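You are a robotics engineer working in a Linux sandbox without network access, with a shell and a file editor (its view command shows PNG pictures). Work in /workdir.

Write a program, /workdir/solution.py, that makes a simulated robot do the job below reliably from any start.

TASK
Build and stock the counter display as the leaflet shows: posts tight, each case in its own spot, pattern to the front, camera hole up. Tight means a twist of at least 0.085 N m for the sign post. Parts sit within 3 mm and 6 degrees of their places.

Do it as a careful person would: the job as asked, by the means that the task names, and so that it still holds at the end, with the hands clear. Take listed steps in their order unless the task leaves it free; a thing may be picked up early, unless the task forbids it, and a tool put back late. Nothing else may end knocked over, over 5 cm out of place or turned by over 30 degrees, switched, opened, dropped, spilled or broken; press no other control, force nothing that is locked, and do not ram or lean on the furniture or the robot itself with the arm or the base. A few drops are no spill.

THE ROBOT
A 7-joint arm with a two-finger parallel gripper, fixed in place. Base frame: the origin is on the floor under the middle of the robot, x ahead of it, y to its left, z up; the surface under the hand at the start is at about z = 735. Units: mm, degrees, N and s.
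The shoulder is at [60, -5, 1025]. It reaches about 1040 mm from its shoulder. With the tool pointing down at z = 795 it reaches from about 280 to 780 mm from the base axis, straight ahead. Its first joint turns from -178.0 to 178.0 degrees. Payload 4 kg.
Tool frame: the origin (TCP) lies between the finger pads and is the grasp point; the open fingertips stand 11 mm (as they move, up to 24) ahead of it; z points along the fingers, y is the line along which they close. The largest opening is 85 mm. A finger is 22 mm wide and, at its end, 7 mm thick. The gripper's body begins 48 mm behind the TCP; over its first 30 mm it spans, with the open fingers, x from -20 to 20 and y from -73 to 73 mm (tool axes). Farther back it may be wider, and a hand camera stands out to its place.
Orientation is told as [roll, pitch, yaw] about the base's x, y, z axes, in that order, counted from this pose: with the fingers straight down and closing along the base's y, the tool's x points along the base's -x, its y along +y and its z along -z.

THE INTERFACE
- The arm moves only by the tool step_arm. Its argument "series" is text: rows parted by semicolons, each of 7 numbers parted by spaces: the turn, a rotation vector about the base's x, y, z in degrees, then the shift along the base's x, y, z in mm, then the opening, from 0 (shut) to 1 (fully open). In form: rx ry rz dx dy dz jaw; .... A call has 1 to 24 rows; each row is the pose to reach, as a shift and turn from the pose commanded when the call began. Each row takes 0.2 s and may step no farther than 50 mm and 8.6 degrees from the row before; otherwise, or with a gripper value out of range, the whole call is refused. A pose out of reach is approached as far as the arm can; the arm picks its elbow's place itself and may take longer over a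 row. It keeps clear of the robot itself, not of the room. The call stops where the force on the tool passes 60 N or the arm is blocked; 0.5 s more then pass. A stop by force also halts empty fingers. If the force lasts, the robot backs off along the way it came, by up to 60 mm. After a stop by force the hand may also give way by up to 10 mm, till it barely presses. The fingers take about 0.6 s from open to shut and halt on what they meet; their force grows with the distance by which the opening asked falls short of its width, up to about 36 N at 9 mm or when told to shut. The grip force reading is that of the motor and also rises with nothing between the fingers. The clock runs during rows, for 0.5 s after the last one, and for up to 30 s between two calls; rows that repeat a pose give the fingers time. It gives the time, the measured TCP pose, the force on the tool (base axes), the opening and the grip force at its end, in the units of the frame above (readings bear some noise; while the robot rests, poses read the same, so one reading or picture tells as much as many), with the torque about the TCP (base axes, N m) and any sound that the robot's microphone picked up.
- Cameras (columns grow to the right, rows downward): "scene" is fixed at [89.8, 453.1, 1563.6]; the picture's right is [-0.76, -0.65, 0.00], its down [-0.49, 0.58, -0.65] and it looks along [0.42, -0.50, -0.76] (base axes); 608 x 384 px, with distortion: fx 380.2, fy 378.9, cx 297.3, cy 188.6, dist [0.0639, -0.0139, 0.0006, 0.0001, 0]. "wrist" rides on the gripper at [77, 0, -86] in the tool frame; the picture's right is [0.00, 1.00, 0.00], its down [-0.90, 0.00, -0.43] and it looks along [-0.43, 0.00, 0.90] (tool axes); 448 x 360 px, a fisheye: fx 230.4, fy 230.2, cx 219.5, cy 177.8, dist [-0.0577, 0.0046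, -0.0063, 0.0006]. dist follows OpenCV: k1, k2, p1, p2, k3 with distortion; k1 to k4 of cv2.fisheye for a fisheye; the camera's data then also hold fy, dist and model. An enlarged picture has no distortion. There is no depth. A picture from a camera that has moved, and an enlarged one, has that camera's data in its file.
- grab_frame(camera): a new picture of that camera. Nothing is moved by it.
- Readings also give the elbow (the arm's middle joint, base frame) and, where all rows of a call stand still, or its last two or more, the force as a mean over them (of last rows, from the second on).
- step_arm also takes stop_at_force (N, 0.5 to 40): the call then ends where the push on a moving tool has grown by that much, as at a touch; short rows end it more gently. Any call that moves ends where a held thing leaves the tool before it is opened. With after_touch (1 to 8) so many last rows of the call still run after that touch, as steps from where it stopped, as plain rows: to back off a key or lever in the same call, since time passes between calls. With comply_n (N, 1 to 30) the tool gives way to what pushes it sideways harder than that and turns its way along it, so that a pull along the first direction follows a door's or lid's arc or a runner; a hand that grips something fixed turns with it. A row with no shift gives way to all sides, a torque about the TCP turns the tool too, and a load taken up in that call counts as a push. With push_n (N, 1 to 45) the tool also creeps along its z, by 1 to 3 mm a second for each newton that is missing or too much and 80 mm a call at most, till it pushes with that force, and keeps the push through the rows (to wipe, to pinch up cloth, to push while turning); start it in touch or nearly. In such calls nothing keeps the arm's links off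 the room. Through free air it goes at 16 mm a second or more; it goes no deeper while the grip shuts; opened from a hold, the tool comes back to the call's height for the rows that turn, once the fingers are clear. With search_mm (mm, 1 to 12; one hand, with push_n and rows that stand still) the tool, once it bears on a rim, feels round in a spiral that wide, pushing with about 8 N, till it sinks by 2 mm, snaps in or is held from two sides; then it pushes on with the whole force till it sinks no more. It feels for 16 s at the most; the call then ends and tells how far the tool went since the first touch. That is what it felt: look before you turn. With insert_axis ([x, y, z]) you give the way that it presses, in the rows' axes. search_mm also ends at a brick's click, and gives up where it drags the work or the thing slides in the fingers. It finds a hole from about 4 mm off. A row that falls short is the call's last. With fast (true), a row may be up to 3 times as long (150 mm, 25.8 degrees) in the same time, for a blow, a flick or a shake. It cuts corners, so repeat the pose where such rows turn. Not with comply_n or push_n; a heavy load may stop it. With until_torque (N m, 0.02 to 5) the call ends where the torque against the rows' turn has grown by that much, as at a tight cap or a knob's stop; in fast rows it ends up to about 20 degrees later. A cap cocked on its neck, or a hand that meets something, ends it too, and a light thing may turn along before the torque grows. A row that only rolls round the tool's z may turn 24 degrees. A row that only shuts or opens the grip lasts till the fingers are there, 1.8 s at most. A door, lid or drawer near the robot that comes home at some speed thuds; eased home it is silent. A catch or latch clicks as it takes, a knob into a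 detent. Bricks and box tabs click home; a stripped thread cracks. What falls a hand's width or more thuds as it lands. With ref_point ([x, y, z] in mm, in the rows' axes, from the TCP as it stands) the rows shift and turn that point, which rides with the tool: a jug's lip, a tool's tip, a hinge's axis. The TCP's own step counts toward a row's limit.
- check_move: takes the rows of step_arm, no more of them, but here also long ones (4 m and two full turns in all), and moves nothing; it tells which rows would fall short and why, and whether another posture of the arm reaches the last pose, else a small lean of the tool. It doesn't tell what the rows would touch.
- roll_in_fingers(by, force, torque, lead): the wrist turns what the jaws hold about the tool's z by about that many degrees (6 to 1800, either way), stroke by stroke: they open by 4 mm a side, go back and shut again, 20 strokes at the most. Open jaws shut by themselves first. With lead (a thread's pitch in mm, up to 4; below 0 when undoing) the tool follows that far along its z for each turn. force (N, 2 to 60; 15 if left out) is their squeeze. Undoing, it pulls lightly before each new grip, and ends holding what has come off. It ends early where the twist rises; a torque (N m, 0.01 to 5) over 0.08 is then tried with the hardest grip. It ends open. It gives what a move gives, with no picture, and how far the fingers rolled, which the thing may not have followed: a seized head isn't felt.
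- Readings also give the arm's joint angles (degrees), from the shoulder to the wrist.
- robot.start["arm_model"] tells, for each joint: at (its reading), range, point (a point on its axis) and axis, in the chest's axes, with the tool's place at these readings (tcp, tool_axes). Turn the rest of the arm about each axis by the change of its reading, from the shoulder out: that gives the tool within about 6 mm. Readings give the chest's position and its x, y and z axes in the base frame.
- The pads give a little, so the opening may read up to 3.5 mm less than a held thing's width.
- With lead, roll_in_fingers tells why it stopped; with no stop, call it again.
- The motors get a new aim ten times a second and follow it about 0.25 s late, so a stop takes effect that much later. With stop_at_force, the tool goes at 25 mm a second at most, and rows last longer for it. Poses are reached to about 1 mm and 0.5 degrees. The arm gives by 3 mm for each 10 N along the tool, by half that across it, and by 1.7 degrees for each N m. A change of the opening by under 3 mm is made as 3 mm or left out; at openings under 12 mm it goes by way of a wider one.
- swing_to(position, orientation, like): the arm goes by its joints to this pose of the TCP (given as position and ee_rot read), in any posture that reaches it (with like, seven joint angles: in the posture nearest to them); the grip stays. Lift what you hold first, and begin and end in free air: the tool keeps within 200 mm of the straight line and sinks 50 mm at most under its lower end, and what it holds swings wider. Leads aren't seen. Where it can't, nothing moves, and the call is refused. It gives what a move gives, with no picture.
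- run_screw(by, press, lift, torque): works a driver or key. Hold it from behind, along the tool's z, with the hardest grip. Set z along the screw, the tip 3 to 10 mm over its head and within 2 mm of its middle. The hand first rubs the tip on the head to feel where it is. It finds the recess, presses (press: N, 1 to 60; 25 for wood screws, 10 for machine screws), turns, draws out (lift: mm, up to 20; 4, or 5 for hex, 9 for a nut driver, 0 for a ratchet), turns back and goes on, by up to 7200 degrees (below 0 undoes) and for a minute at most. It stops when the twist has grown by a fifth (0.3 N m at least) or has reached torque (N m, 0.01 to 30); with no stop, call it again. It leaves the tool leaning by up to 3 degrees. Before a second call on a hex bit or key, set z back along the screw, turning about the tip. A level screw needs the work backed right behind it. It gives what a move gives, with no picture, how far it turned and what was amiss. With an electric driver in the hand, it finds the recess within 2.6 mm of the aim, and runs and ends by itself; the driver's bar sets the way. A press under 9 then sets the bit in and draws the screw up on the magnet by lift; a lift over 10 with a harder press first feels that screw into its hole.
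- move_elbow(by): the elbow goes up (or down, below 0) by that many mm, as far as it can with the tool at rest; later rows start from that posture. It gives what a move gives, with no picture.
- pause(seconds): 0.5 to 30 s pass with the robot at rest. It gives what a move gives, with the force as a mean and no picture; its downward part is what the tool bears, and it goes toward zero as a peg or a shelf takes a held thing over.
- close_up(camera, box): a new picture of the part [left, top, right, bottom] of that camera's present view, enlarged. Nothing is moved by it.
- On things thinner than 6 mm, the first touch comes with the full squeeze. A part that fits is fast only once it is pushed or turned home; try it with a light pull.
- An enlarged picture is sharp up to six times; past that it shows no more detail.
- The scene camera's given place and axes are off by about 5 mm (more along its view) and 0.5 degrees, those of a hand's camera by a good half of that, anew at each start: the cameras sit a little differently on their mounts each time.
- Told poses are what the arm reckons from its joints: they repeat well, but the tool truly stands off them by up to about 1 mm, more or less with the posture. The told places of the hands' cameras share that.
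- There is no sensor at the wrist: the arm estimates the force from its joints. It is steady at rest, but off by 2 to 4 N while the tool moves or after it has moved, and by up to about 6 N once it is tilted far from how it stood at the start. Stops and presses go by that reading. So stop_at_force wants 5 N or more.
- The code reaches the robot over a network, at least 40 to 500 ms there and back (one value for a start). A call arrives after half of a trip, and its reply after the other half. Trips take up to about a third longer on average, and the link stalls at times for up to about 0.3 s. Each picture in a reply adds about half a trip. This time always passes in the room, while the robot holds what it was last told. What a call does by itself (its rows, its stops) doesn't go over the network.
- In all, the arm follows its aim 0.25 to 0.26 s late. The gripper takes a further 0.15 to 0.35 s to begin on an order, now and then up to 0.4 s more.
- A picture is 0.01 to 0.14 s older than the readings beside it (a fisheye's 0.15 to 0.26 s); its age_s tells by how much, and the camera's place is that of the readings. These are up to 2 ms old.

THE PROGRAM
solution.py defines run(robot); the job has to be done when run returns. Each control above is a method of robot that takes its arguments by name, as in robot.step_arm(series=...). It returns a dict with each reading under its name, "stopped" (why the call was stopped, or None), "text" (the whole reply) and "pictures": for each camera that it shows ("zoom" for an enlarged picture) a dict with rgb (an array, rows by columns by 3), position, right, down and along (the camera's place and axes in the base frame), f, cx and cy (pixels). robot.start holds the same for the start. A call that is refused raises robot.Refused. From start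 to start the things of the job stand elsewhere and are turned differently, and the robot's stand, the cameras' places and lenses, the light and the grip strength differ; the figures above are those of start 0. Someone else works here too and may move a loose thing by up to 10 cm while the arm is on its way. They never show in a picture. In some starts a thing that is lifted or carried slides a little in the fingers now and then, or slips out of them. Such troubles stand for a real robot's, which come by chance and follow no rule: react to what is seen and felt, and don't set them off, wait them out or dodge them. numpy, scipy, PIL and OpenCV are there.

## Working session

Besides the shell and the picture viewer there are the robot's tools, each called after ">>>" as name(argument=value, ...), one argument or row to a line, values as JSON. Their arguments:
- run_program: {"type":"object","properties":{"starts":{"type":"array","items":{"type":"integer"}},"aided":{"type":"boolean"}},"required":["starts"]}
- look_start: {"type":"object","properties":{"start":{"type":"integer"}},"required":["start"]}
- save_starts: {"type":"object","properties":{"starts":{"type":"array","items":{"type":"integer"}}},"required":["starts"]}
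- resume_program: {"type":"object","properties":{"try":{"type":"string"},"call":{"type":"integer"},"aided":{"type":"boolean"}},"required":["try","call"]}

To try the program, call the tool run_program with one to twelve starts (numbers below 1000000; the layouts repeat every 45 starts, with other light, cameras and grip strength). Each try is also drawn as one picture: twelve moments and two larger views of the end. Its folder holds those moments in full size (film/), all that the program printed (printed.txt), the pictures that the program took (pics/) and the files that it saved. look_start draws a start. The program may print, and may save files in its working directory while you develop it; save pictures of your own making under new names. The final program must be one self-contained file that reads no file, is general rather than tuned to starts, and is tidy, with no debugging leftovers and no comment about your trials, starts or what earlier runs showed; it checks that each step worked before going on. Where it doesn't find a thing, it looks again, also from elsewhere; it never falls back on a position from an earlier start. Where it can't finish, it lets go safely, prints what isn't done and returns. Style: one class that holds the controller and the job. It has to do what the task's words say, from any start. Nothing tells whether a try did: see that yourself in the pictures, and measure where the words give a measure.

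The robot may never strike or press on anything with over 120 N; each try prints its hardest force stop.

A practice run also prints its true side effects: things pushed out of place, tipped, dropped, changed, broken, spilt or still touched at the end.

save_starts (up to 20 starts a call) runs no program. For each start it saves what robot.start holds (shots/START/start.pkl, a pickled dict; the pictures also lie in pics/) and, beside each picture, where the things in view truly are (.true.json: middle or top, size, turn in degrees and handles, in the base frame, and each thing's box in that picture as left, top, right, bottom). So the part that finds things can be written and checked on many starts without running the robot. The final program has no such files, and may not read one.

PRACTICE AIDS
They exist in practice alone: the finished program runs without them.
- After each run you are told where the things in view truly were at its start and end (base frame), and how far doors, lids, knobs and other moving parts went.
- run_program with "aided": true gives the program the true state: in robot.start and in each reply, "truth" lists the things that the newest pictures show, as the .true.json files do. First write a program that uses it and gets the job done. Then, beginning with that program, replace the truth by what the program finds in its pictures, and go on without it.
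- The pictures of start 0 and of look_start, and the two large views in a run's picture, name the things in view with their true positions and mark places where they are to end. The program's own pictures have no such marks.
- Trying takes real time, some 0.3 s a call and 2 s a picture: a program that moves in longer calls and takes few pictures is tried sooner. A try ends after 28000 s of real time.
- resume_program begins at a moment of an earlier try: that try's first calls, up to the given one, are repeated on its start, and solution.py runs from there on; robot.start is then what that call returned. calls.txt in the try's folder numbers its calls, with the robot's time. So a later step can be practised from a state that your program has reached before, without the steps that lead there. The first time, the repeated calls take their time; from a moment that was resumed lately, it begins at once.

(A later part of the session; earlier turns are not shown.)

```bash
cd /workdir/dev/src; sed -n 60,200p a_geom.py; cat b_shapes.py
```

```text
def dot(a, b):
    return (a * b).sum(-1)


def angle(a, b):
    return np.degrees(np.arccos(np.clip(dot(unit(a), unit(b)), -1, 1)))


def coordinates(tool, near):
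    """Place, lean about x and y, and yaw of a tool pose; the yaw is counted nearest to near."""
    lean = unit(np.cross(-UP, tool[:3, 2])) * angle(-UP, tool[:3, 2])
    level = pose(turn=-lean) @ tool @ DOWN
    yaw = np.degrees(np.arctan2(level[1, 0], level[0, 0]))
    return np.r_[tool[:3, 3], lean[:2], yaw + 360 * round((near - yaw) / 360)]


def tool_pose(coords):
    coords = np.array(coords, float)
    return pose(coords[..., :3], coords[..., 3:] * (1, 1, 0)) @ pose(turn=coords[..., 3:] * UP) @ DOWN


def box(low, high):
    """A box as five rows: its three axes, its middle and its half sides."""
    low, high = np.array(low, float), np.array(high, float)
    return np.vstack([np.eye(3), (low + high) / 2, np.abs(high - low) / 2])


def moved(frame, boxes):
    """The boxes as seen from outside a frame, or from outside each of a stack of frames."""
    frame = frame[..., None, :, :]
    rows = boxes[:, :4] @ np.swapaxes(frame[..., :3, :3], -1, -2)
    rows[..., 3, :] += frame[..., :3, 3]
    return np.concatenate([rows, np.broadcast_to(boxes[:, 4:], rows[..., :1, :].shape)], -2)


def lowest(frames, boxes):
    """For each frame, the height of the lowest corner of the boxes that ride on it."""
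    riding = moved(frames, boxes)
    return (riding[..., 3, 2] - dot(np.abs(riding[..., :3, 2]), riding[..., 4, :])).min(-1)


def clearance(frames, moving, fixed, enough=25.0):
    """For each frame, the least gap between the boxes that ride on it and the fixed ones."""
    riding = moved(frames, moving)
    spans = [(np.abs(b[..., :3, :]) * b[..., 4, :, None]).sum(-2) for b in (riding, fixed)]
    apart = np.abs(riding[:, :, None, 3] - fixed[:, 3]) - spans[0][:, :, None] - spans[1]
    frame, i, j = np.nonzero(apart.max(-1) < enough)
    a, b = riding[frame, i], fixed[j]
    crossed = np.cross(a[:, :3, None], b[:, None, :3]).reshape(-1, 9, 3)
    crossed = np.where(norm(crossed, axis=2, keepdims=True) > 1e-3, unit(crossed), UP)
    axes = np.concatenate([a[:, :3], b[:, :3], crossed], 1)
    gaps = np.abs(dot(axes, (a - b)[:, None, 3]))
    for side in (a, b):
        gaps -= dot(np.abs(axes @ np.swapaxes(side[:, :3], 1, 2)), side[:, None, 4])
    least = np.full(len(frames), enough)
    np.minimum.at(least, frame, gaps.max(1))
    return least


def hidden(points, eye, boxes, pad=0.0, behind_only=False):
    """Which points the boxes hide from the eye."""
    origin = dot(boxes[:, :3], (eye - boxes[:, 3])[:, None])
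    ray = np.einsum('mij,nj->nmi', boxes[:, :3], points - eye) + 1e-9
    half = np.maximum(boxes[:, 4] + pad, 0.01)
    a, b = (-half - origin) / ray, (half - origin) / ray
    enter, leave = np.minimum(a, b).max(2), np.maximum(a, b).min(2)
    return ((enter < leave) & (enter > 0) & ((leave if behind_only else enter) < 1)).any(1)


# ---------------------------------------------------------------- the hand

def fingertip(opening):
    """How far the fingertips stand ahead of the TCP."""
    return np.sqrt(57.5 ** 2 - (opening / 2 - 5.7) ** 2) - 33


def link(a, b, width, radius=6.0):
    """The box of a finger link between two joints given as (y, z)."""
    a, b = np.r_[0.0, a], np.r_[0.0, b]
    along = unit(b - a)
    half = width, radius, (norm(b - a) + radius) / 2
    return np.array([(1, 0, 0), np.cross(along, (1, 0, 0)), along, (a + b) / 2, half])


def drum(radius, low, high):
    bar = box((-radius, -0.41 * radius, low), (radius, 0.41 * radius, high))
    return list(moved(pose(turn=np.outer([0, 45, 90, 135], UP)), bar[None])[:, 0])


def hand_boxes(opening):
    """The gripper, its camera and the wrist in the tool frame."""
    pad, tip = opening / 2, fingertip(opening)
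    knuckle = (pad + 25.2, tip - 50.5)
    crank = (np.interp(opening, (0, 12, 24, 85), (55, 57.5, 59.5, 62)),
             np.interp(opening, (0, 12, 24, 85), (-63, -66, -70, -87)))
    finger = np.array([box((-11, pad, tip - 37.5), (11, pad + 7, tip)),
                       box((-7.5, pad + 7, tip - 46), (7.5, pad + 13.3, tip - 6.5)),
                       link((pad + 8, tip - 38), knuckle, 13), link(knuckle, crank, 13),
                       link(crank, (30.6, -93), 17.5), link((13.2, -77.5), (pad + 7.5, tip - 44), 19.5)])
    body = [box((-14, -28, -70), (14, 28, -48)), box((-26, -42, -102), (26, 42, -70)),
            box((-52, -17, -120), (0, 17, -84)), box((0, -15, -130), (55, 15, -98)),
            box((62, -14, -120), (98, 14, -82)), box((0, -47, -180), (77, 47, -142))]
    return np.array([*finger, *moved(pose(turn=(0, 0, 180)), finger), *body,
                     *drum(38, -142, -100), *drum(46, -260, -142), box((-60, -60, -360), (60, 60, -260))])


# ---------------------------------------------------------------- the parts

def oblong(x, y, z, at=(0, 0)):
    return np.array([(-x, -y, z), (x, -y, z), (x, y, z), (-x, y, z)], float) + (*at, 0)


def ring(radius, z, at=(0, 0), sides=24):
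    turns = np.arange(sides) * 2 * np.pi / sides
    return np.c_[at[0] + radius * np.cos(turns), at[1] + radius * np.sin(turns), np.full(sides, z)]


def block(x, y, low, high, at=(0, 0)):
    return np.vstack([oblong(x, y, low, at), oblong(x, y, high, at)])


def rod(at, *profile):
    return np.vstack([ring(radius, z, at) for radius, z in profile])


def pin(x, y, foot):
    return rod((x, y), (3, foot), (3, foot + 5), (1.9, foot + 7))


def socket(x, y):
    """The rim of a hole for a pin in the underside of a part."""
    return ring(3.6, 0, (x, y))[::-1]


def rounded(x, low, high, radius, y, inset=0.0):
    """An upright oblong with round corners."""
    turns = np.radians(np.arange(0, 91, 15))
    arc = (radius - inset) * np.c_[np.cos(turns), np.sin(turns)]
    top = np.vstack([arc + (x - radius, 0), (arc * (-1, 1))[::-1] - (x - radius, 0)])
    rim = np.vstack([top + (0, high - radius), (0, low + radius) - top])
    return np.c_[rim[:, 0], np.full(len(rim), y), rim[:, 1]]


def solid_edges(points):
    hull = ConvexHull(points)
    normals = hull.equations[:, :3]
    return [(*points[np.intersect1d(hull.simplices[i], hull.simplices[j])], normals[i], normals[j])
            for i, near in enumerate(hull.neighbors) for j in near
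            if i < j and normals[i] @ normals[j] < 0.9999]


def notch(x, low, high):
    """The cut for the buttons in a side of a case, which is open to the back."""
    return np.array([(x, -2, low), (x, 5.7, low), (x, 5.7, high), (x, -2, high)])[::int(np.sign(x))]


def shape(solids, details=(), openings=(), notches=(), step=2.0, most=200, bulk=None, graze=0.0, **facts):
    """A model: boxes round its convex solids, and points on its edges with both face normals."""
    edges = [edge for points in (*solids, *details) for edge in solid_edges(points)]
    for loop in (*openings, *notches):
        face = unit(np.cross(loop[1] - loop[0], loop[2] - loop[1]))
        edges += [(a, b, face, face) for a, b in zip(loop, np.roll(loop, 1, 0))]
    samples, lines, owed = [], [], 0.0
    for line, (a, b, one, other) in enumerate(edges):
        count, owed = divmod(owed + min(norm(b - a) / step, most), 1)
        samples += [(a + (b - a) * (k + 0.5) / count, unit(b - a), one, other) for k in range(int(count))]
        lines += [line] * int(count)
    samples, lines = np.array(samples), np.array(lines)
    for x, _, z in (loop.T for loop in notches):
        points = samples[:, 0]
        cut = (np.abs(points[:, :2] - (x[0], 5.7)).max(1) < 0.1) & (z.min() < points[:, 2]) & (points[:, 2] < z.max())
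        samples, lines = samples[~cut], lines[~cut]
    solids = solids if bulk is None else [*solids, bulk]
    boxes = np.array([box(points.min(0), points.max(0)) for points in (*solids, *details)])
    every = np.vstack(solids)
    corners = np.array(list(product(*zip(every.min(0), every.max(0)))))
    return SimpleNamespace(edges=samples, lines=lines, boxes=boxes[:len(solids)], pins=boxes[len(solids):],
                           corners=corners, step=step, graze=graze, **facts)


def resting(model, top):
    """The pose in which a model lies on the origin with one of its axes up and its longer side along x."""
    frame = pose(turn=(np.cross(top, UP) if top[2] == 0 else AXES[0]) * angle(top, UP))
    frame = pose(turn=90 * UP * np.argmax(np.ptp(apply(frame, model.corners), axis=0)[:2])) @ frame
    corners = apply(frame, model.corners)
    return pose(-np.r_[corners.mean(0)[:2], corners[:, 2].min()]) @ frame


def next_tops(model, top):
    """The axes that one grip can turn up so that a model, which has one axis up, is nearer to standing upright."""
    size = np.ptp(model.corners, axis=0)
    axes = [axis for axis in AXES if 0 < np.abs(np.cross(top, axis)) @ size < WIDEST and top[2] < 1]
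    return [axis for axis in axes if axis[2] == 1] or [axis for axis in axes if axis[2] == 0]


def turns_left(model, top):
    """How many grips it takes to stand a model upright, which has one axis up."""
    return 0 if top[2] == 1 else 1 if any(axis[2] == 1 for axis in next_tops(model, top)) else 2


def end_for_end(model, frames):
    """The poses, and those in which a model fills the same space turned by half a turn."""
    middle = pose(model.corners.mean(0))
    return [frame @ flip for frame in frames for flip in middle @ pose(turn=180 * np.eye(4, 3)) @ inv(middle)]


SIDES = (-1, 1)
COLUMNS = (-100.4, 0.0, 100.4)
HOLDER_PINS = [x + 28 * side for x in COLUMNS for side in SIDES]
FRONT_ROW, BACK_ROW, POST_ROW, CARD_ROW = -30.0, 28.0, 71.0, -68.0
RACK_ROWS = range(-125, 126, 50)
RISER_X, POST_X, CARD_X, CORNER = 150.4, 85.0, 75.0, 12.0
RISER_TOP, SHELF_TOP, HOLDER_FLOOR, SHOULDER, SLOT_DEPTH = 60.0, 10.0, 8.0, 235.0, 10.0

SHAPES = {
    'plinth': shape(
        [block(160, 85, -18, 0)],
        [pin(x, FRONT_ROW, 0) for x in HOLDER_PINS]
        + [pin(RISER_X * i, BACK_ROW + 13 * j, 0) for i, j in product(SIDES, SIDES)]
        + [rod((POST_X * i, POST_ROW), (3, 0), (3, 13), (2.3, 14)) for i in SIDES],
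        [oblong(30.7, 2, 0, (CARD_X * i, CARD_ROW)) for i in SIDES], step=3.0, face=(160, 85, 0)),
    'slot': shape([block(30.7, 2, -SLOT_DEPTH, 0)], step=1.5),
    'tray': shape([block(100, 100, -16, 0)], step=3.0, face=(100, 100, 0)),
    'rack': shape([block(54, 145, -21, 0)], [], [oblong(43.5, 6.2, 0, (0, y)) for y in RACK_ROWS],
                  step=3.0, face=(54, 145, 0)),
    'post': shape(
        [rod((0, 0), (6.9, 16), (6.9, SHOULDER)), rod((0, 0), (3, SHOULDER), (3, SHOULDER + 19), (1.2, SHOULDER + 22))],
        [], [ring(8.8, 16)], step=0.8, most=30, face=(7, 7, SHOULDER), bulk=block(9, 9, 0, 16)),
    'riser': shape([block(23, 9, 0, RISER_TOP)], [pin(13 * i, 0, RISER_TOP) for i in SIDES],
                   [socket(13 * i, 0) for i in SIDES], step=1.5, face=(23, 9, RISER_TOP)),
    'shelf': shape(
        [block(160, 22.75, 0, SHELF_TOP)], [pin(x, 0, SHELF_TOP) for x in HOLDER_PINS],
        [rim for i, j in product(SIDES, SIDES)
         for rim in (ring(3.6, SHELF_TOP, (RISER_X * i, 13 * j)), socket(RISER_X * i, 13 * j))],
        face=(160, 23, SHELF_TOP)),
    'holder': shape([block(47.3, 11.9, 0, 26)], [], [oblong(43.8, 6.65, 26), socket(-28, 0), socket(28, 0)],
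                    face=(47.3, 12, 26)),
    'sign': shape(
        [block(77.5, 2.5, 0, 50)] + [rod((POST_X * i, 0), (7.5, 0), (7.5, 30)) for i in SIDES], [],
        [ring(4, 30, (POST_X * i, 0)) for i in SIDES], face=(77.5, 2.5, 50)),
    'case': shape(
        [np.vstack([rounded(42.7, 0, 149, CORNER, y, inset)
                    for y, inset in ((5.7, 0), (-1.2, 0), (-3, 0.35), (-4.4, 1.3), (-5.35, 2.8), (-5.7, 4.5))])],
        [], [ring(3, 149, (-9.4, 0))], [notch(-42.7, 108.5, 127), notch(42.7, 98.5, 125)],
        graze=GRAZE, face=(42.7, 5.7, 149)),
    'card': shape([block(30, 1.5, 0, 46)], step=1.5, face=(30, 1.5, 46)),
}

# Bounds of log(red / green) and log(blue / green) in a picture without a colour cast.
TINTS = {'wood': (0.05, 0.45, -0.73, -0.09), 'purple': (0.08, 1.2, 0.08, 1.2), 'white': (-0.1, 0.1, -0.12, 0.12),
         'orange': (0.44, 1.6, -3.0, -0.17), 'yellow': (-0.1, 0.35, -3.0, -0.66), 'red': (0.52, 2.5, -0.42, 0.15),
         'green': (-3.0, -0.3, -2.0, -0.2), 'teal': (-3.0, -0.3, -0.18, 0.24), 'blue': (-3.0, 0.08, 0.3, 3.0),
         None: (-9.0, 9.0, -9.0, 9.0)}
```

```bash
cd /workdir/dev/src; cat c_vision.py d_job.py
```

```text
# ---------------------------------------------------------------- pictures

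def project(view, points):
    local = apply(inv(view.camera), points)
    off = np.hypot(local[..., 0], local[..., 1]) + 1e-9
    if view.dist is None:
        scale = 1 / np.maximum(local[..., 2], 1e-3)
    else:
        slant = np.arctan2(off, local[..., 2])
        bent = np.minimum(slant, 1.2) ** 2
        scale = slant * np.polyval(np.r_[view.dist[::-1], 1], bent) / off
    return view.centre + view.focal * local[..., :2] * scale[..., None]


def inside(view, pixels, margin=3):
    return ((pixels > margin) & (pixels < np.array(view.image.shape[1::-1]) - 1 - margin)).all(-1)


def sample(image, pixels):
    return cv2.remap(image, np.clip(pixels, -9, 999).astype(np.float32), None, cv2.INTER_CUBIC,
                     borderMode=cv2.BORDER_REPLICATE)


def colour_cast(image):
    """The gains that would turn grey into the commonest nearly grey colour in the brighter half of a picture."""
    logs = np.log(image[::3, ::3].reshape(-1, 3) + 1)
    tints, cast = (logs - logs[:, 1:2])[logs[:, 1] >= np.median(logs[:, 1])], np.zeros(3)
    for reach in (0.15, 0.1, 0.07, 0.05, 0.05):
        cast = np.average(tints, 0, np.exp(-(norm(tints - cast, axis=1) / reach) ** 2) + 1e-12)
    return np.exp(cast).astype(np.float32)


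def tinted(colours, name):
    red, green, blue = np.moveaxis(np.log(np.maximum(colours, 0) + 8), -1, 0)
    r0, r1, b0, b1 = TINTS[name]
    lit = np.max([red - 0.5, green, blue - 0.5], 0) > 3.4
    return (r0 < red - green) & (red - green < r1) & (b0 < blue - green) & (blue - green < b1) & lit


def favour(view, colour):
    """How much an edge counts at each pixel: most beside the colour that is looked for."""
    if colour not in view.maps:
        wanted = cv2.morphologyEx(tinted(view.image, colour).astype(np.float32), cv2.MORPH_OPEN, np.ones((2, 2)))
        view.maps[colour] = 0.25 + 0.75 * cv2.dilate(wanted, np.ones((7, 7)))
    return view.maps[colour]


def plan_view(view, level, middle, reach, cell):
    """The picture as it would lie on a level plane, and where it covers that plane."""
    ticks = np.arange(-round(reach / cell), round(reach / cell) + 1) * cell
    x, y = np.meshgrid(middle[0] + ticks, middle[1] + ticks)
    pixels = project(view, np.dstack([x, y, np.full_like(x, level)]))
    return sample(view.image, pixels), inside(view, pixels, 1)


def spot(view, face, colour, foot, middle, reach, count):
    """Likely poses of an upright part, from the colour and the four sides of its top face."""
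    cell = float(np.clip(face[1] / 8, 1.3, 3.0))
    image, covered = plan_view(view, foot + face[2], middle, reach + face[0], cell)
    image = cv2.GaussianBlur(image, (0, 0), 0.7)
    slopes = [cv2.Sobel(np.log(np.maximum(image, 0) + 25), -1, *d) / 8 for d in ((1, 0), (0, 1))]
    layers = np.dstack([dot(slopes[0], slopes[0]), dot(slopes[1], slopes[1]), dot(*slopes), tinted(image, colour)])
    layers = (layers * covered[..., None]).astype(np.float32)
    size, mid = len(layers), len(layers) // 2
    long, short = round(face[0] / cell), round(face[1] / cell)
    peaks = []
    for yaw in np.arange(0, 180, np.clip(130 / long, 2.5, 6)):
        back = cv2.getRotationMatrix2D((mid, mid), float(yaw), 1.0)
        xx, yy, xy, tint = cv2.split(cv2.warpAffine(layers, back, (size, size)))
        c, s = back[0, :2]
        along = np.sqrt(np.abs(c * c * xx + s * s * yy + 2 * c * s * xy))
        across = np.sqrt(np.abs(xx + yy - along ** 2))
        sides = []
        for own, other, axis, offset, span in ((along, across, 1, long, (1, 2 * short - 1)),
                                               (across, along, 0, short, (2 * long - 1, 1))):
            edge = np.maximum(own - 1.5 * other, 0)
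            edge = cv2.blur(cv2.dilate(edge / (edge + 0.03), np.ones((3, 3))), span)
            sides += [np.roll(edge, offset * side, axis) for side in SIDES]
        score = (np.prod(np.array(sides) + 0.1, 0) ** 0.25 - 0.1) * cv2.blur(tint, (2 * long - 1, 2 * short - 1))
        for row, column in np.argwhere((score == cv2.dilate(score, np.ones((7, 7)))) & (score > 0.22)):
            place = back[:, :2].T @ (column - mid, row - mid) * cell
            peaks.append((score[row, column], *(place + middle[:2]), yaw))
    found = []
    for _, x, y, yaw in sorted(peaks, reverse=True):
        if len(found) < count and all(norm(other[:2, 3] - (x, y)) > face[1] + 3 for other in found):
            found.append(pose((x, y, foot), yaw * UP))
    return found


def edge_profiles(view, points, tangents, reach, colour):
    """Edge strength in the picture across each model edge, and the way in which a point's pixel moves."""
    pixels = project(view, points)
    along = unit(project(view, points + 0.05 * tangents) - pixels)
    across = along[:, ::-1] * (1, -1)
    slope = np.stack([dot(project(view, points + 0.05 * axis) - pixels, across) / 0.05 for axis in np.eye(3)], 1)
    ticks = np.arange(-2 * reach - 3, 2 * reach + 4) / 2
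    line = pixels[:, None] + ticks[:, None] * across[:, None]
    colours = np.mean([sample(view.image, line + k * along[:, None]) for k in (-2, -0.7, 0.7, 2)], 0)
    strength = norm(colours[:, 4:] - colours[:, :-4], axis=2) / 2
    left, mid, right = strength[:, :-2], strength[:, 1:-1], strength[:, 2:]
    peak = (mid >= left) & (mid > right) & (mid > 1.8) & inside(view, line[:, 3:-3], 1)
    offsets = ticks[3:-3] + 0.25 * (left - right) / np.minimum(left - 2 * mid + right, -1e-6)
    return peak * mid * sample(favour(view, colour), line[:, 3:-3]) ** 2, offsets, slope


def nearest_edges(view, points, tangents, gate, colour):
    """For each model point: how far off (mm) the picture's edge lies, which way, and how surely."""
    scale = view.focal[0] / norm(points - view.camera[:3, 3], axis=1)
    gates = np.maximum(gate * scale, 1.3)
    peaks, offsets, slope = edge_profiles(view, points, tangents, int(gates.max() * 1.5) + 1, colour)
    votes = np.sqrt(peaks) * np.exp(-(offsets / gates[:, None]) ** 2) * (np.abs(offsets) < 1.5 * gates[:, None])
    best = np.arange(len(points)), votes.argmax(1)
    gain = norm(slope, axis=1)
    trust = (votes[best] > 0) * peaks[best] / (peaks[best] + 3) / (0.12 ** 2 + (0.3 / gain) ** 2)
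    return offsets[best] / gain, slope / gain[:, None], trust, gates / gain


def leverage(frame, points, directions):
    """How far the points move along their directions for each shift and turn of a frame."""
    local = directions @ frame[:3, :3]
    return np.c_[local, np.radians(np.cross(apply(inv(frame), points), local))]


def rarity(rows, weights):
    """What each point counts for by how few others tell what it tells."""
    rare = weights * dot(rows @ inv(rows.T @ (rows * weights[:, None]) + 0.01 * np.eye(rows.shape[1])), rows)
    return rare / rare.sum()


def importance(rows, weights):
    """What each point counts for: half by its length of edge, half by its rarity."""
    return (weights / weights.sum() + rarity(rows, weights)) / 2


def robust_step(rows, offsets, trust, gates, lines, so_far, spread):
    """The least-squares step that brings the edges together, heedless of stray matches.

    Light on a bevel shifts a whole edge, so the points of one line are allowed a common error.
    """
    step, prior = np.zeros(len(spread)), 1 / np.array(spread, float) ** 2
    table, owner = np.c_[rows, offsets], np.eye(lines.max() + 1)[lines]
    for power in (1, 1, 2, 2):
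        weights = trust / (1 + (2.5 * (rows @ step - offsets) / gates) ** 2) ** power
        weighted = table * weights[:, None]
        common = owner.T @ weighted
        sums = table.T @ weighted - common.T @ (common / (weights @ owner + BEVEL ** -2)[:, None])
        step = np.linalg.solve(sums[:-1, :-1] + np.diag(prior), sums[:-1, -1] - prior * so_far)
    return step


def edge_maps(view, radius, colour):
    """For each of eight directions, the strongest edge of that direction within a radius of each pixel."""
    if 0 not in view.maps:
        dx, dy = (cv2.Sobel(view.image, -1, *d) / 8 for d in ((1, 0), (0, 1)))
        xx, yy, xy = dot(dx, dx), dot(dy, dy), dot(dx, dy)
        turns = np.arange(8, dtype=np.float32)[:, None, None] * np.float32(np.pi / 4)
        across = np.sqrt(np.abs((xx + yy - (xx - yy) * np.cos(turns)) / 2 - xy * np.sin(turns)))
        strength = np.maximum(across - np.roll(across, 4, 0) - 0.5, 0)
        view.maps[0] = strength / (strength + 5)
    if (radius, colour) not in view.maps:
        square = np.ones((2 * (radius // 2) + 1,) * 2)
        view.maps[radius, colour] = np.array([cv2.GaussianBlur(cv2.dilate(layer, square), (0, 0), radius / 2)
                                              for layer in view.maps[0] * favour(view, colour)])
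    return view.maps[radius, colour]


def edge_score(view, points, tangents, frame, spread, colour):
    """A function that tells how well each of many moves, in units of the spread, puts the points on edges."""
    points, tangents = points[::len(points) // 350 + 1], tangents[::len(points) // 350 + 1]
    pixels = project(view, points)
    along = unit(project(view, points + 0.05 * tangents) - pixels)
    layers = np.rint(np.arctan2(along[:, 1], along[:, 0]) * 8 / np.pi).astype(int) % 8
    motion = np.array([project(view, apply(frame @ pose(step[:3], step[3:]) @ inv(frame), points)) - pixels
                       for step in np.diag(spread) / 10]) * 10
    scale = np.sqrt((motion ** 2).sum(axis=(0, 2)).mean())
    counts = importance(dot(motion, along[:, ::-1] * (1, -1)).T, np.full(len(points), 0.01 / len(points)))

    def score(tries, width):
        maps = edge_maps(view, 2 ** int(np.clip(np.log2(0.4 * width * scale), 0, 4)), colour)
        at = np.clip(np.rint(pixels + np.tensordot(tries, motion, 1)), 0, np.array(maps.shape[:0:-1]) - 1).astype(int)
        return maps[layers, at[..., 1], at[..., 0]] @ counts

    return score


def wide_step(scores):
    """The move that scores best, out of many tried in ever narrower clouds."""
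    chance, best = np.random.default_rng(0), np.zeros((1, 6))
    for width in (1.3, 0.6, 0.3, 0.15, 0.07):
        tries = np.vstack([best, best[chance.integers(len(best), size=1500)] + width * chance.normal(size=(1500, 6))])
        merit = np.mean([score(tries, width) for score in scores], 0) - 0.003 * dot(tries, tries)
        best = tries[np.argsort(-merit)[:int(200 * width)]]
    return best[0]


# ---------------------------------------------------------------- the job

def handling(depth, entry, shallower=(0,), turns=(0, 180), yaws=(0, 180), offsets=(0,), leans=(0,), cants=(0,),
             shorts=(0.4,), pick_cants=(0,), squeeze=12.0, play=9.0, bias=0.0, dip=0.0, wobble=0.4,
             aside=0.0, sag=18.0, sway=2.0, rise=0.0):
    """How a kind of part may be held and set down.

    depth, shallower: how far the fingertips reach below its top, and how much less will do.
    entry: how far above its seat it meets its pins or slot.
    turns: the ways round in which it fits. yaws, offsets, leans: of the hand on the part.
    cants, shorts: how far it may be tipped, and how far above its seat it may be, when it is let go.
    rise: how much higher it is let go for each degree that it is tipped, so that it does not bind on long pins.
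    play: how far short of that it may stop and still be safe in its seat.
    bias: how far behind the middle of its slot it enters best. dip: how far the end under the camera leads.
    wobble: how far it may tip or twist between the pads. aside: how far in front of its seat it is first measured.
    sag: the room that is kept under it on its way, in case it slides. sway: how far a slide may take it sideways.
    """
    return SimpleNamespace(**locals())


def both_ways(*values):
    return (0, *values, *(-value for value in values))


HANDLING = {
    'post': handling(36, 14, shallower=(0, -70, -130), turns=range(0, 360, 15), yaws=range(0, 360, 30),
                     leans=(*both_ways(6, 12, 18), -45), sway=0.6),
    'riser': handling(20, 7, yaws=(0, 90, 180, 270), leans=(*both_ways(10, 20), -45)),
    'shelf': handling(8.3, 7, shallower=(0, 3), offsets=both_ways(12, 24, 50, 80), leans=both_ways(6),
                      pick_cants=both_ways(3, 6), play=2.0),
    'holder': handling(20, 7, shallower=(0, 7), offsets=both_ways(12, 24), leans=both_ways(7, 14, 22),
                       cants=both_ways(4, 8, 10, 12)),
    'sign': handling(22, 22, turns=(0,), leans=both_ways(8, 16), cants=both_ways(3, 5, 7, 9), rise=1.4, aside=22.0,
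                     sag=4.0),
    'case': handling(22, 18, turns=(0,), offsets=(33,), leans=both_ways(7, 14, 21, 28, 35),
                     cants=both_ways(2, 3.5, 5, 6), shorts=(1, 5), play=3.5, bias=-0.4, dip=4.5, wobble=2.0,
                     aside=28.0, sag=24.0),
    'card': handling(16, SLOT_DEPTH, turns=(0,), yaws=(90, 270), offsets=(0, 6.5),
                     leans=both_ways(8, 10, 13, 17, 22, 28, 36, 44), cants=both_ways(3, 6), shorts=(1.5,),
                     squeeze=2.0, sag=8.0),
}


def leaflet():
    """The leaflet's steps: kind, colour, seat on the plinth, and the earlier steps whose parts carry it."""
    steps = []

    def entry(kind, colour, place, on=(), yaw=0):
        return SimpleNamespace(kind=kind, colour=colour, seat=pose(place, yaw * UP), on=list(on),
                               part=None, done=kind == 'slot', tries=TRIES, turned=0.0)

    def add(*facts, **more):
        steps.append(entry(*facts, **more))
        return steps[-1]

    deck = RISER_TOP + SHELF_TOP
    posts = [add('post', None, (POST_X * side, POST_ROW, 0)) for side in SIDES]
    risers = [add('riser', 'white', (RISER_X * side, BACK_ROW, 0), yaw=90) for side in SIDES]
    shelf = add('shelf', 'wood', (0, BACK_ROW, RISER_TOP), risers)
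    back = [add('holder', 'purple', (x, BACK_ROW, deck), [shelf]) for x in COLUMNS]
    front = [add('holder', 'purple', (x, FRONT_ROW, 0)) for x in COLUMNS]
    add('sign', 'purple', (0, POST_ROW, SHOULDER), posts)
    for holder, colour in zip(back + front, CASE_COLOURS):
        add('case', colour, holder.seat[:3, 3] + HOLDER_FLOOR * UP, [holder])
    for side, colour in zip(SIDES, ('yellow', 'red')):
        slot = entry('slot', None, (CARD_X * side, CARD_ROW, 0))
        add('card', colour, slot.seat[:3, 3] - SLOT_DEPTH * UP, [slot])
    return steps


CASE_COLOURS = ('teal', 'orange', 'yellow', 'white', 'blue', 'green')
# What the tray holds, on its own pins and in its own slots.
TRAY = [('post', None, pose((-80, 60, 0))), ('post', None, pose((-20, 60, 0))),
        ('sign', 'purple', pose((60, 0, 0), -90 * UP)),
        ('card', 'yellow', pose((-55, -75, -SLOT_DEPTH))), ('card', 'red', pose((-55, -25, -SLOT_DEPTH)))]
# The cases lean a little to the front in their rack.
RACK = [('case', None, pose((0, y, -15), (2, 0, 0))) for y in RACK_ROWS]
LOOSE = {'shelf': ('wood', 1), 'riser': ('white', 2), 'holder': ('purple', 6)}
# How far a part may be off from where it is expected: shifts and turns in its own frame.
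SPREADS = {'post': (1, 1, 0.7, 0.7, 0.7, 0.01), 'sign': (1.5, 1.5, 1, 1.5, 0.2, 1), 'card': (1.5, 1.5, 1, 4, 0.2, 1),
           'case': (1.5, 1.5, 0.8, 2, 0.1, 1), 'riser': (2, 2, 2, 2, 2, 2), 'shelf': (2, 2, 1.5, 0.3, 0.5, 1),
           'holder': (2.5, 2.5, 3, 2.5, 2.5, 2)}
STAND_SPREAD, SEATED = (1.5, 1.5, 0.5, 0.03, 0.03, 0.5), (1, 1, 0.4, 0.05, 0.05, 0.7)
# For a fallen part: how widely a round searches, what share of edges fits by chance, and how many poses it keeps.
FALLEN_ROUNDS = ((1.0, 0.5, 8), (0.7, 0.55, 3), (0.3, 0.65, 1))
PATCHES = [*product((300, 0, -300), [-120], [0]), *product((-300, 0, 300), [160], [0])]
FOREGROUND = list(product((-260, 0, 260), (-130, -200), [0]))
# A step that went wrong, and a calculation that had no answer.
TROUBLES = RuntimeError, ValueError
TRIES = 7
LET_GO, DRAG_OPENING = 7.0, 40.0
PITCH, TIGHT = 1.25, 0.125
NUDGES = [(0, 0), (0, 0), (0, 0.8), (0, -0.8), (1.2, 0), (-1.2, 0), (0, 1.6), (0, -1.6), (2.5, 0), (-2.5, 0)]
PARKING = range(-240, 241, 60), (-140, -180)
# How far a held part may have slid down and swung, the likeliest first.
SLIDES = sorted(product(range(-7, 29, 7), both_ways(3, 6, 10, 14, 18, 22, 26, 30)),
                key=lambda slide: abs(slide[0] - 1) + 2 * abs(slide[1]))
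HARD = 150.0
STEADY = 100.0
SURVEY_LEVEL = 1100.0
LOOK_LEANS = [(0, 0)] + [lean for by in (15, -15, 30, -30) for lean in ((by, 0), (0, by))]
GOOD_FIT, FAIR_FIT, SURE_FIT, CLEAR_FIT = 0.6, 0.68, 0.76, 0.82
```

```bash
cd /workdir/dev/src; cat e_class.py
```

```text
class DisplayBuilder:
    """The controller and the job. A step that goes wrong raises RuntimeError and is tried again."""

    def __init__(self, robot):
        self.robot = robot
        self.reading = robot.start
        self.opening = FULL_OPENING
        self.steps = leaflet()
        self.parts = []
        self.plinth = self.tray = self.rack = self.held = None
        self.deck = MAT + 18
        self.grip = self.spare_place = np.eye(4)
        self.width = 0.0
        self.misses = []
        self.upset = self.reviewed = self.parking = False
        self.keep_out = [box((-1500, -1500, 0), (1500, 1500, MAT))]
        points = np.array(robot.start['arm_model']['point'])
        self.shoulder = robot.start['chest position'] + np.r_[points[0, :2], points[1, 2]] @ robot.start['chest axes']
        self.keep_out.append(box(self.shoulder - (50, 50, 400), self.shoulder + 50))
        self.mount_error, self.cast = np.eye(4), np.ones(3, np.float32)
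        self.lens = self.as_view(robot.start['pictures']['wrist'])
        self.mount = inv(self.tool) @ self.lens.camera

    # ------------------------------------------------------------ the arm

    @property
    def tool(self):
        turn = Rotation.from_euler('xyz', self.reading['ee_rot'], degrees=True).as_rotvec(degrees=True)
        return pose(self.reading['position'], turn) @ DOWN

    def bearing(self, points):
        offset = points - self.shoulder
        return np.degrees(np.arctan2(offset[..., 1], offset[..., 0]))

    def outward(self, tool, distances):
        return pose(np.outer(distances, unit((tool[:3, 3] - self.shoulder) * (1, 1, 0)))) @ tool

    def posture(self, tools):
        """Joint angles with the elbow up, and the strain: 0 for an easy pose, over 1 for one out of reach."""
        pointing = tools[..., :3, 2]
        wrist = tools[..., :3, 3] - WRIST * pointing
        line, reach = unit(wrist - self.shoulder), norm(wrist - self.shoulder, axis=-1, keepdims=True)
        out = np.clip((UPPER_ARM ** 2 - FOREARM ** 2 + reach ** 2) / (2 * reach), -UPPER_ARM, UPPER_ARM)
        upper = out * line + np.sqrt(UPPER_ARM ** 2 - out ** 2) * unit(UP - line * line[..., 2:])
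        fore = wrist - self.shoulder - upper
        bend = angle(fore, pointing)
        roll = np.degrees(np.arctan2(dot(fore, tools[..., :3, 1]), dot(fore, tools[..., :3, 0])))
        pitch = angle(upper, UP) * np.sign(dot(upper[..., :2], line[..., :2]))
        joints = np.stack([self.bearing(wrist), pitch, 0 * bend, angle(upper, fore), 0 * bend, bend, roll], -1)
        reach = reach[..., 0]
        twist = angle(np.cross(fore, pointing), np.cross(upper, fore)) * (bend > 12)
        strain = np.max([(262 - reach) / 17, (reach - 700) / 28, (bend - 104) / 10, (np.abs(roll) - 155) / 18,
                         (twist - 70) / 115, (20 - bend) / 26], 0)
        return joints, np.maximum(strain, 0)

    def unwound(self, tool, roll=None):
        """A tool pose's coordinates, with the yaw counted as the last joint has to turn for it."""
        joints = self.posture(tool)[0]
        return coordinates(tool, joints[0] + 180 + (joints[6] if roll is None else roll))

    def here(self):
        return self.unwound(self.tool, self.reading['joint angles'][6])

    def command(self, name, **arguments):
        try:
            self.reading = getattr(self.robot, name)(**arguments)
        except self.robot.Refused as refusal:
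            raise RuntimeError(f'{name} was refused: {refusal}') from None
        if self.held is not None:
            self.check_grip()
        return self.reading['stopped']

    def check_grip(self):
        """Tells by the opening if the held part has slipped out.

        A post that has slid down to its thin end is to be stood on the plinth and taken anew.
        """
        width = self.reading['grip_width']
        if width < self.opening + 0.8 or 'left the tool' in (self.reading['stopped'] or ''):
            self.held.pose, self.held.lost = self.tool @ self.grip, True
            self.held = None
            raise RuntimeError('the part slipped out')
        if self.held.kind == 'post' and width < self.width - 5:
            tip = apply(inv(self.grip), fingertip(width) * UP)
            self.grip, self.width = self.grip @ pose((tip[2] - SHOULDER - 10) * UP), width
            self.spare_place, self.parking = levelled(self.tool @ self.grip, self.deck), True
            self.spare_place[:2, 3] = self.plinth.pose[:2, 3]
            raise RuntimeError('the part slid down')

    def send(self, shifts, turns, **options):
        rows = [(*turn, *shift, self.opening / FULL_OPENING) for shift, turn in zip(shifts, turns)]
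        return self.command('step_arm', series=';'.join(' '.join(f'{v:.3f}' for v in row) for row in rows), **options)

    def falls_short(self, coords):
        return norm(coordinates(self.tool, coords[5]) - coords) > 10

    def follow(self, start, goal, pace, **options):
        """Goes straight from one set of coordinates to another, at about pace mm a row. Tells what stopped it."""
        rows = max(norm((goal - start)[:3]) / pace, norm((goal - start)[3:]) / min(5.0, 0.4 * pace))
        legs = int(rows / 21) + 1
        share = np.linspace(0, 1, int(rows / legs) + 2)
        if not options:
            share = share ** 2 * (3 - 2 * share)
        for leg in range(legs):
            coords = start + np.outer((leg + np.r_[share, 1, 1]) / legs, goal - start)
            tools = tool_pose(coords)
            stop = self.send(tools[1:, :3, 3] - tools[0, :3, 3], turn_of(tools[1:] @ inv(tools[0])), **options)
            if stop or self.falls_short(coords[-1]):
                return stop
        return None

    def slide(self, goal, pace=8.0, **options):
        """A short straight move. Tells what stopped it."""
        start = self.here()
        return self.follow(start, coordinates(goal, start[5]), pace, **options)

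    def move(self, goal, pace=8.0):
        """A short straight move that nothing should stop."""
        stop = self.slide(goal, pace)
        if stop:
            raise RuntimeError(f'a move was stopped: {stop}')

    def rise_to(self, level):
        if self.tool[2, 3] < level - 10:
            self.move(raised(self.tool, level - self.tool[2, 3]), 25.0)

    def trim(self, goal):
        """Comes down to a pose, always by the same run-up, until the lag of the joints is allowed for."""
        point = (0, 0, 0) if self.held is None else self.grip[:3, 3]
        aside = unit(np.cross(UP, goal[:3, 3] - self.shoulder))
        run_up = np.outer((1.5, 1.5, 0, 0, 0, 0, 0, 0), aside) + np.outer((8, 8, 7, 5, 3, 1.5, 0, 0), UP)
        self.move(raised(goal, 8))
        for repeat in range(9):
            yaw = turn_of(goal @ inv(self.tool))[2]
            askew = self.held is not None and abs(yaw) > 0.08 + 0.03 * repeat
            turns = np.outer(yaw + np.array((1, 1, 0.5, 0, 0, 0, 0, 0)), UP) * askew
            miss = apply(goal, point) - self.tool[:3, 3] - (pose(turn=turns[-1]) @ self.tool)[:3, :3] @ point
            if repeat and not askew and norm(miss[:2]) < 0.3 + 0.025 * repeat:
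                break
            stop = self.send(miss + run_up, turns, stop_at_force=10)
            if stop or (repeat > 2 and norm(miss) > 6):
                raise RuntimeError(f'a move was stopped: {stop or "the arm falls short"}')

    def sink(self, goal, pace, force):
        """Goes down to a pose, or until a touch, with no turn. Tells how far above it the tool stays."""
        point = (0, 0, 0) if self.held is None else self.grip[:3, 3]
        way = apply(goal, point) - apply(self.tool, point)
        shares = np.r_[np.linspace(0, 1, min(int(norm(way) / pace), 21) + 2)[1:], 1]
        self.send(np.outer(shares, way), np.zeros((len(shares), 3)), stop_at_force=force)
        return (self.tool - goal)[2, 3]

    def set_jaws(self, opening):
        self.opening = float(np.clip(opening, 0, FULL_OPENING))
        self.send(np.zeros((2, 3)), np.zeros((2, 3)))

    # ------------------------------------------------------------ routes

    def obstacles(self, *but, pins=False):
        """The boxes of the bench and of all that stands on it but some parts. The bench comes first."""
        parts = [part for part in self.parts if not any(part is other for other in but)]
        boxes = [moved(part.pose, part.shape.boxes) for part in parts]
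        return np.concatenate([self.keep_out, *boxes, *(moved(part.pose, part.shape.pins) for part in parts if pins)])

    def load(self):
        """The boxes that ride on the tool: the hand, and what it holds, also as that would hang after a slide."""
        hand = hand_boxes(self.reading['grip_width'])
        if self.held is None:
            return hand
        sagged = self.grip @ pose(-HANDLING[self.held.kind].sag * (self.tool @ self.grip)[2, :3])
        return np.concatenate([hand, *moved(np.array([self.grip, sagged]), self.held.shape.boxes)])

    def waypoints(self, start, goal):
        """The two ends, points over them and nearer to the arm, and points before the display."""
        points = [start, goal]
        places = [] if self.plinth is None else apply(self.plinth.pose, FOREGROUND)
        places = [np.r_[place[:2], max(start[2], goal[2]) + rise] for place in places for rise in (0, 60, 160)]
        for end, rise, pull in product((start, goal), (0, 25, 50, 90, 140, 200, 270, 350), (0, 80)):
            places.append(end[:3] + rise * UP + pull * unit((self.shoulder - end[:3]) * (1, 1, 0)))
        points += [np.r_[place, (start + share * (goal - start))[3:]] for place in places for share in (0, 0.5, 1)]
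        points = np.array(points)
        return points[np.sort(np.unique(points.round(1), axis=0, return_index=True)[1])]

    def best_route(self, start, goal):
        """The corners of the cheapest free way, or None. A leg is checked only once a way wants to use it."""
        load, obstacles = self.load(), self.obstacles(self.held)
        ends = tool_pose([start, goal])
        end_gaps = clearance(ends, load, obstacles)
        least_gap = min(4.0, end_gaps.min() - 0.5)
        most_strain = max(1.0, self.posture(ends)[1].max() + 0.05)

        def tolls(coords):
            tools = tool_pose(coords)
            gaps, strain = clearance(tools, load, obstacles), self.posture(tools)[1]
            allowed = (gaps >= least_gap) & (strain <= most_strain)
            return np.where(allowed, 0.15 * (25 - gaps) ** 2 + 300 * np.maximum(-gaps, 0) + 15 * strain ** 2, np.inf)

        points = self.waypoints(start, goal)
        points = points[np.isfinite(tolls(points))]
        lengths = norm((points[:, None] - points) * (1, 1, 1, 3, 3, 1), axis=2)
        costs = 25 + lengths * (1.1 + np.add.outer(*[tolls(points)] * 2) / 40)
        checked, best, best_cost = set(), None, np.inf
        for turn in range(1500 if end_gaps[1] > -3 else 0):
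            totals, before = dijkstra(costs, indices=1, return_predecessors=True)
            if totals[0] >= best_cost or (best is not None and turn > 80):
                break
            way = [0]
            while way[-1] != 1:
                way.append(before[way[-1]])
            for a, b in {tuple(sorted(leg)) for leg in zip(way, way[1:])} - checked:
                toll = tolls(np.linspace(points[a], points[b], int(lengths[a, b] / 10) + 2)).sum()
                costs[a, b] = costs[b, a] = 25 + lengths[a, b] + toll
                checked.add((a, b))
            if costs[way[:-1], way[1:]].sum() < best_cost - 1e-6:
                best, best_cost = points[way], costs[way[:-1], way[1:]].sum() - 1e-6
        return best

    def drive(self, way):
        """Follows the corners of a route. Tells whether the arm could reach them all."""
        for start, corner in zip(way, way[1:]):
            stop = self.follow(coordinates(self.tool, start[5]), corner, 30.0 if self.held is None else 18.0)
            if stop:
                raise RuntimeError(f'the way was stopped: {stop}')
            if self.falls_short(corner):
                return False
            if abs(self.reading['joint angles'][2]) > 30 and abs(self.reading['joint angles'][6]) < 140:
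                self.command('move_elbow', by=150)
        return True

    def travel(self, goal):
        """Goes to a pose by a route that keeps the hand and what it holds clear of the bench.

        Where the elbow comes up against the robot's body, the hand goes outward a little so that it can rise.
        """
        for _ in range(3):
            if self.held is None:
                self.raise_elbow()
            start, end = self.here(), self.unwound(goal)
            way = [] if norm(end - start) < 0.3 else self.best_route(start, end)
            if way is None:
                raise RuntimeError('there is no free route')
            if self.drive(way):
                return
            away = self.outward(self.tool, [25])
            if clearance(away, self.load(), self.obstacles(self.held))[0] > 4:
                self.move(away[0])
            self.command('move_elbow', by=150)
        raise RuntimeError('the arm falls short')

    def raise_elbow(self, anyway=False):
        """If the arm has strayed from the posture that the planning assumes, takes it up well above the bench."""
        level = SURVEY_LEVEL + self.tool[2, 3] - lowest(self.tool, self.load()[[0, -1]])
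        bearing = float(np.clip(self.bearing(self.tool[:3, 3]), -60, 60))
        for aside, reach, roll in product((0, 20, -20), (400, 450), (0, 60, -60, 120, -120)):
            joints = self.reading['joint angles']
            if not anyway and abs(joints[2]) < 75 and abs(joints[4]) < 130:
                return
            self.rise_to(level)
            place = apply(pose(self.shoulder, (bearing + aside) * UP), (reach, 0, level - self.shoulder[2]))
            yaw = (bearing + aside + roll) % 360 - 180
            with suppress(RuntimeError):
                self.command('swing_to', position=place.tolist(), orientation=[0.0, 0.0, yaw],
                             like=self.posture(tool_pose((*place, 0, 0, yaw)))[0].tolist())
                anyway = False

    # ------------------------------------------------------------ looking

    def as_view(self, picture):
        left, _, right = np.linalg.svd(np.c_[picture['right'], picture['down'], picture['along']])
        told = pose(picture['position'])
        told[:3, :3] = left @ right
        return SimpleNamespace(
            tool=self.tool, told=told, camera=told @ self.mount_error, centre=np.array([picture['cx'], picture['cy']]),
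            focal=np.array([picture['f'], picture.get('fy', picture['f'])]),
            dist=np.array(picture['dist']) if picture.get('model') == 'fisheye' else None,
            image=cv2.GaussianBlur(np.asarray(picture['rgb'], np.float32) / self.cast, (0, 0), 0.7), maps={},
            hand=moved(self.tool, hand_boxes(self.reading['grip_width'])))

    def wide_view(self):
        return self.as_view(self.robot.grab_frame(camera='wrist')['pictures']['wrist'])

    def close_view(self, points, margin=10):
        """A close-up that takes in the points."""
        self.lens.camera = self.tool @ self.mount @ self.mount_error
        pixels = project(self.lens, points)
        size = np.array(self.lens.image.shape[1::-1])
        half = np.clip(np.ptp(np.clip(pixels, 0, size), axis=0).max() / 2 + margin, 38, 125)
        middle = np.clip((pixels.min(0) + pixels.max(0)) / 2, half + 1, size - half - 1)
        frame = np.r_[middle - half, middle + half].astype(int).tolist()
        return self.as_view(self.robot.close_up(camera='wrist', box=frame)['pictures']['zoom'])

    def vantage(self, point, distance, used=(), level=0.0, subject=None):
        """A free pose nearby from which the camera looks down on a point, away from the used poses."""
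        eye_in_tool, obstacles = self.mount[:3, 3], self.obstacles(self.held)
        options = []
        for yaw, lean, stretch in product(range(0, 360, 30), LOOK_LEANS, (1, 1.2, 1.5, 1.9)):
            tool = tool_pose((0, 0, 0, *lean, yaw))
            sight = pose(turn=(0, -10, 0))[:3, 2] * distance * stretch
            tool[:3, 3] = point - tool[:3, :3] @ (eye_in_tool + sight)
            options.append((tool, 0.6 * norm(lean) + 40 * (stretch - 1)))
        tools, costs = map(np.array, zip(*options))
        joints, strain = self.posture(tools)
        eyes = (tools @ self.mount)[:, :3, 3]
        costs += 0.08 * np.abs(joints[:, 6] - self.reading['joint angles'][6]) + 0.3 * angle(eyes - point, UP)
        costs += 30 * strain ** 2 + 1e3 * (strain > 0.8) + 1e3 * (tools[:, 2, 3] < level)
        costs += 1e3 * (clearance(tools, self.load(), obstacles) < 20)
        costs += 60 * hidden(eyes, point + 5 * UP, self.obstacles(self.held, subject), 4.0)
        for other in used:
            costs += np.maximum(30 - angle(eyes - point, (other @ self.mount)[:3, 3] - point), 0) * 3
        if costs.min() >= 1e3:
            raise RuntimeError('there is no place to look from')
        return tools[costs.argmin()]

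    def outline(self, view, members, change):
        """Points, tangents, weights and line numbers of the members' edges that the view shows."""
        eye, found, strangers = view.camera[:3, 3], [], self.obstacles(*members)[1:]
        for number, part in enumerate(members):
            frame, edges = change @ part.pose, part.shape.edges
            sight = unit(apply(inv(frame), eye) - edges[:, 0])
            one, other, fold = dot(sight, edges[:, 2]), dot(sight, edges[:, 3]), dot(edges[:, 2], edges[:, 3])
            rim = (one > part.shape.graze) ^ (other > part.shape.graze)
            facing = np.where((fold < 0.8) | (fold > 0.99999), np.maximum(one, other) > GRAZE, rim)
            edges, lines = edges[facing], part.shape.lines[facing] * len(members) + number
            points = apply(frame, edges[:, 0])
            shown = inside(view, project(view, points), 5) & ~hidden(points, eye, view.hand, 1.0)
            shown &= ~hidden(points, eye, moved(frame, part.shape.boxes), -0.2, True)
            others = [moved(change @ other.pose, other.shape.boxes) for other in members if other is not part]
            shown &= ~hidden(points, eye, np.concatenate([strangers, *others]), -0.7)
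            found.append(np.c_[points, edges[:, 1] @ frame[:3, :3].T, 0 * lines + part.shape.step / 15, lines][shown])
        found = np.vstack(found)
        stride = len(found) // 700 + 1
        return found[::stride, :3], found[::stride, 3:6], found[::stride, 6] * stride, found[::stride, 7]

    def fit(self, views, members, spread, about=None, search=True):
        """The move that lays the members' edges on the views, and the share of the edges that it found.

        The edges of a held part count by what they tell of a slide between the pads. Edges that seldom have the
        part's colour beside them are those of something else.
        """
        frame = members[0].pose if about is None else about
        spread, total = np.array(spread, float), np.zeros(6)
        colour = members[0].colour if len(members) == 1 and members[0].colour != 'wood' else None
        back = inv(frame)
        outlines = [(view, *self.outline(view, members, np.eye(4))[:2]) for view in views if search]
        scores = [edge_score(*outline, frame, spread, colour) for outline in outlines if len(outline[1]) > 12]
        if scores:
            total = wide_step(scores) * spread
        change = frame @ pose(total[:3], total[3:]) @ back
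        outlines = [(view, inv(change), *self.outline(view, members, change)) for view in views]
        outlines = [outline for outline in outlines if len(outline[2]) > 12]
        if not outlines:
            return np.eye(4), 0.0
        lines = np.concatenate([outline[5] * len(outlines) + k for k, outline in enumerate(outlines)])
        lines = np.unique(lines, return_inverse=True)[1]
        for gate in (1.6, 1.0, 0.7, 0.5, 0.5):
            matches = []
            for view, undo, points, tangents, weights, _ in outlines:
                points, tangents = apply(change @ undo, points), tangents @ (change @ undo)[:3, :3].T
                offsets, directions, trust, gates = nearest_edges(view, points, tangents, gate, colour)
                matches.append((leverage(change @ frame, points, directions), offsets, trust * weights, gates))
            rows, offsets, trust, gates = map(np.concatenate, zip(*matches))
            total += robust_step(rows, offsets, trust, gates, lines, total, spread)
            change = frame @ pose(total[:3], total[3:]) @ back
        weights = np.concatenate([outline[4] for outline in outlines])
        counts = rarity(rows[:, ::2], weights) if members[0] is self.held else importance(rows, weights)
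        coloured = np.concatenate([sample(favour(view, colour), project(view, apply(change @ undo, points))[None])[0]
                                   for view, undo, points, *_ in outlines]) > 0.6
        found = (trust > 0) & (np.abs(offsets) < 0.8 * gates)
        return change, float(counts @ found * min(1.0, 0.2 + 2 * np.average(coloured, weights=weights)))

    def family(self, part):
        """The part and all that it carries."""
        return [part] + [member for other in self.parts if other.carrier is part for member in self.family(other)]

    def shift(self, part, change):
        for member in self.family(part):
            member.pose = change @ member.pose

    def measure(self, part, views, *spreads, least=GOOD_FIT, search=True):
        """Brings a part's pose up to date if the views show it, searching ever wider while the fit is poor."""
        change, share = np.eye(4), -1.0
        for spread in spreads:
            if share < CLEAR_FIT:
                wider = self.fit(views, [part], spread, search=search)
                change, share = wider if wider[1] > share + 0.06 else (change, share)
        if share >= least:
            self.shift(part, change)
        return share >= least
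```

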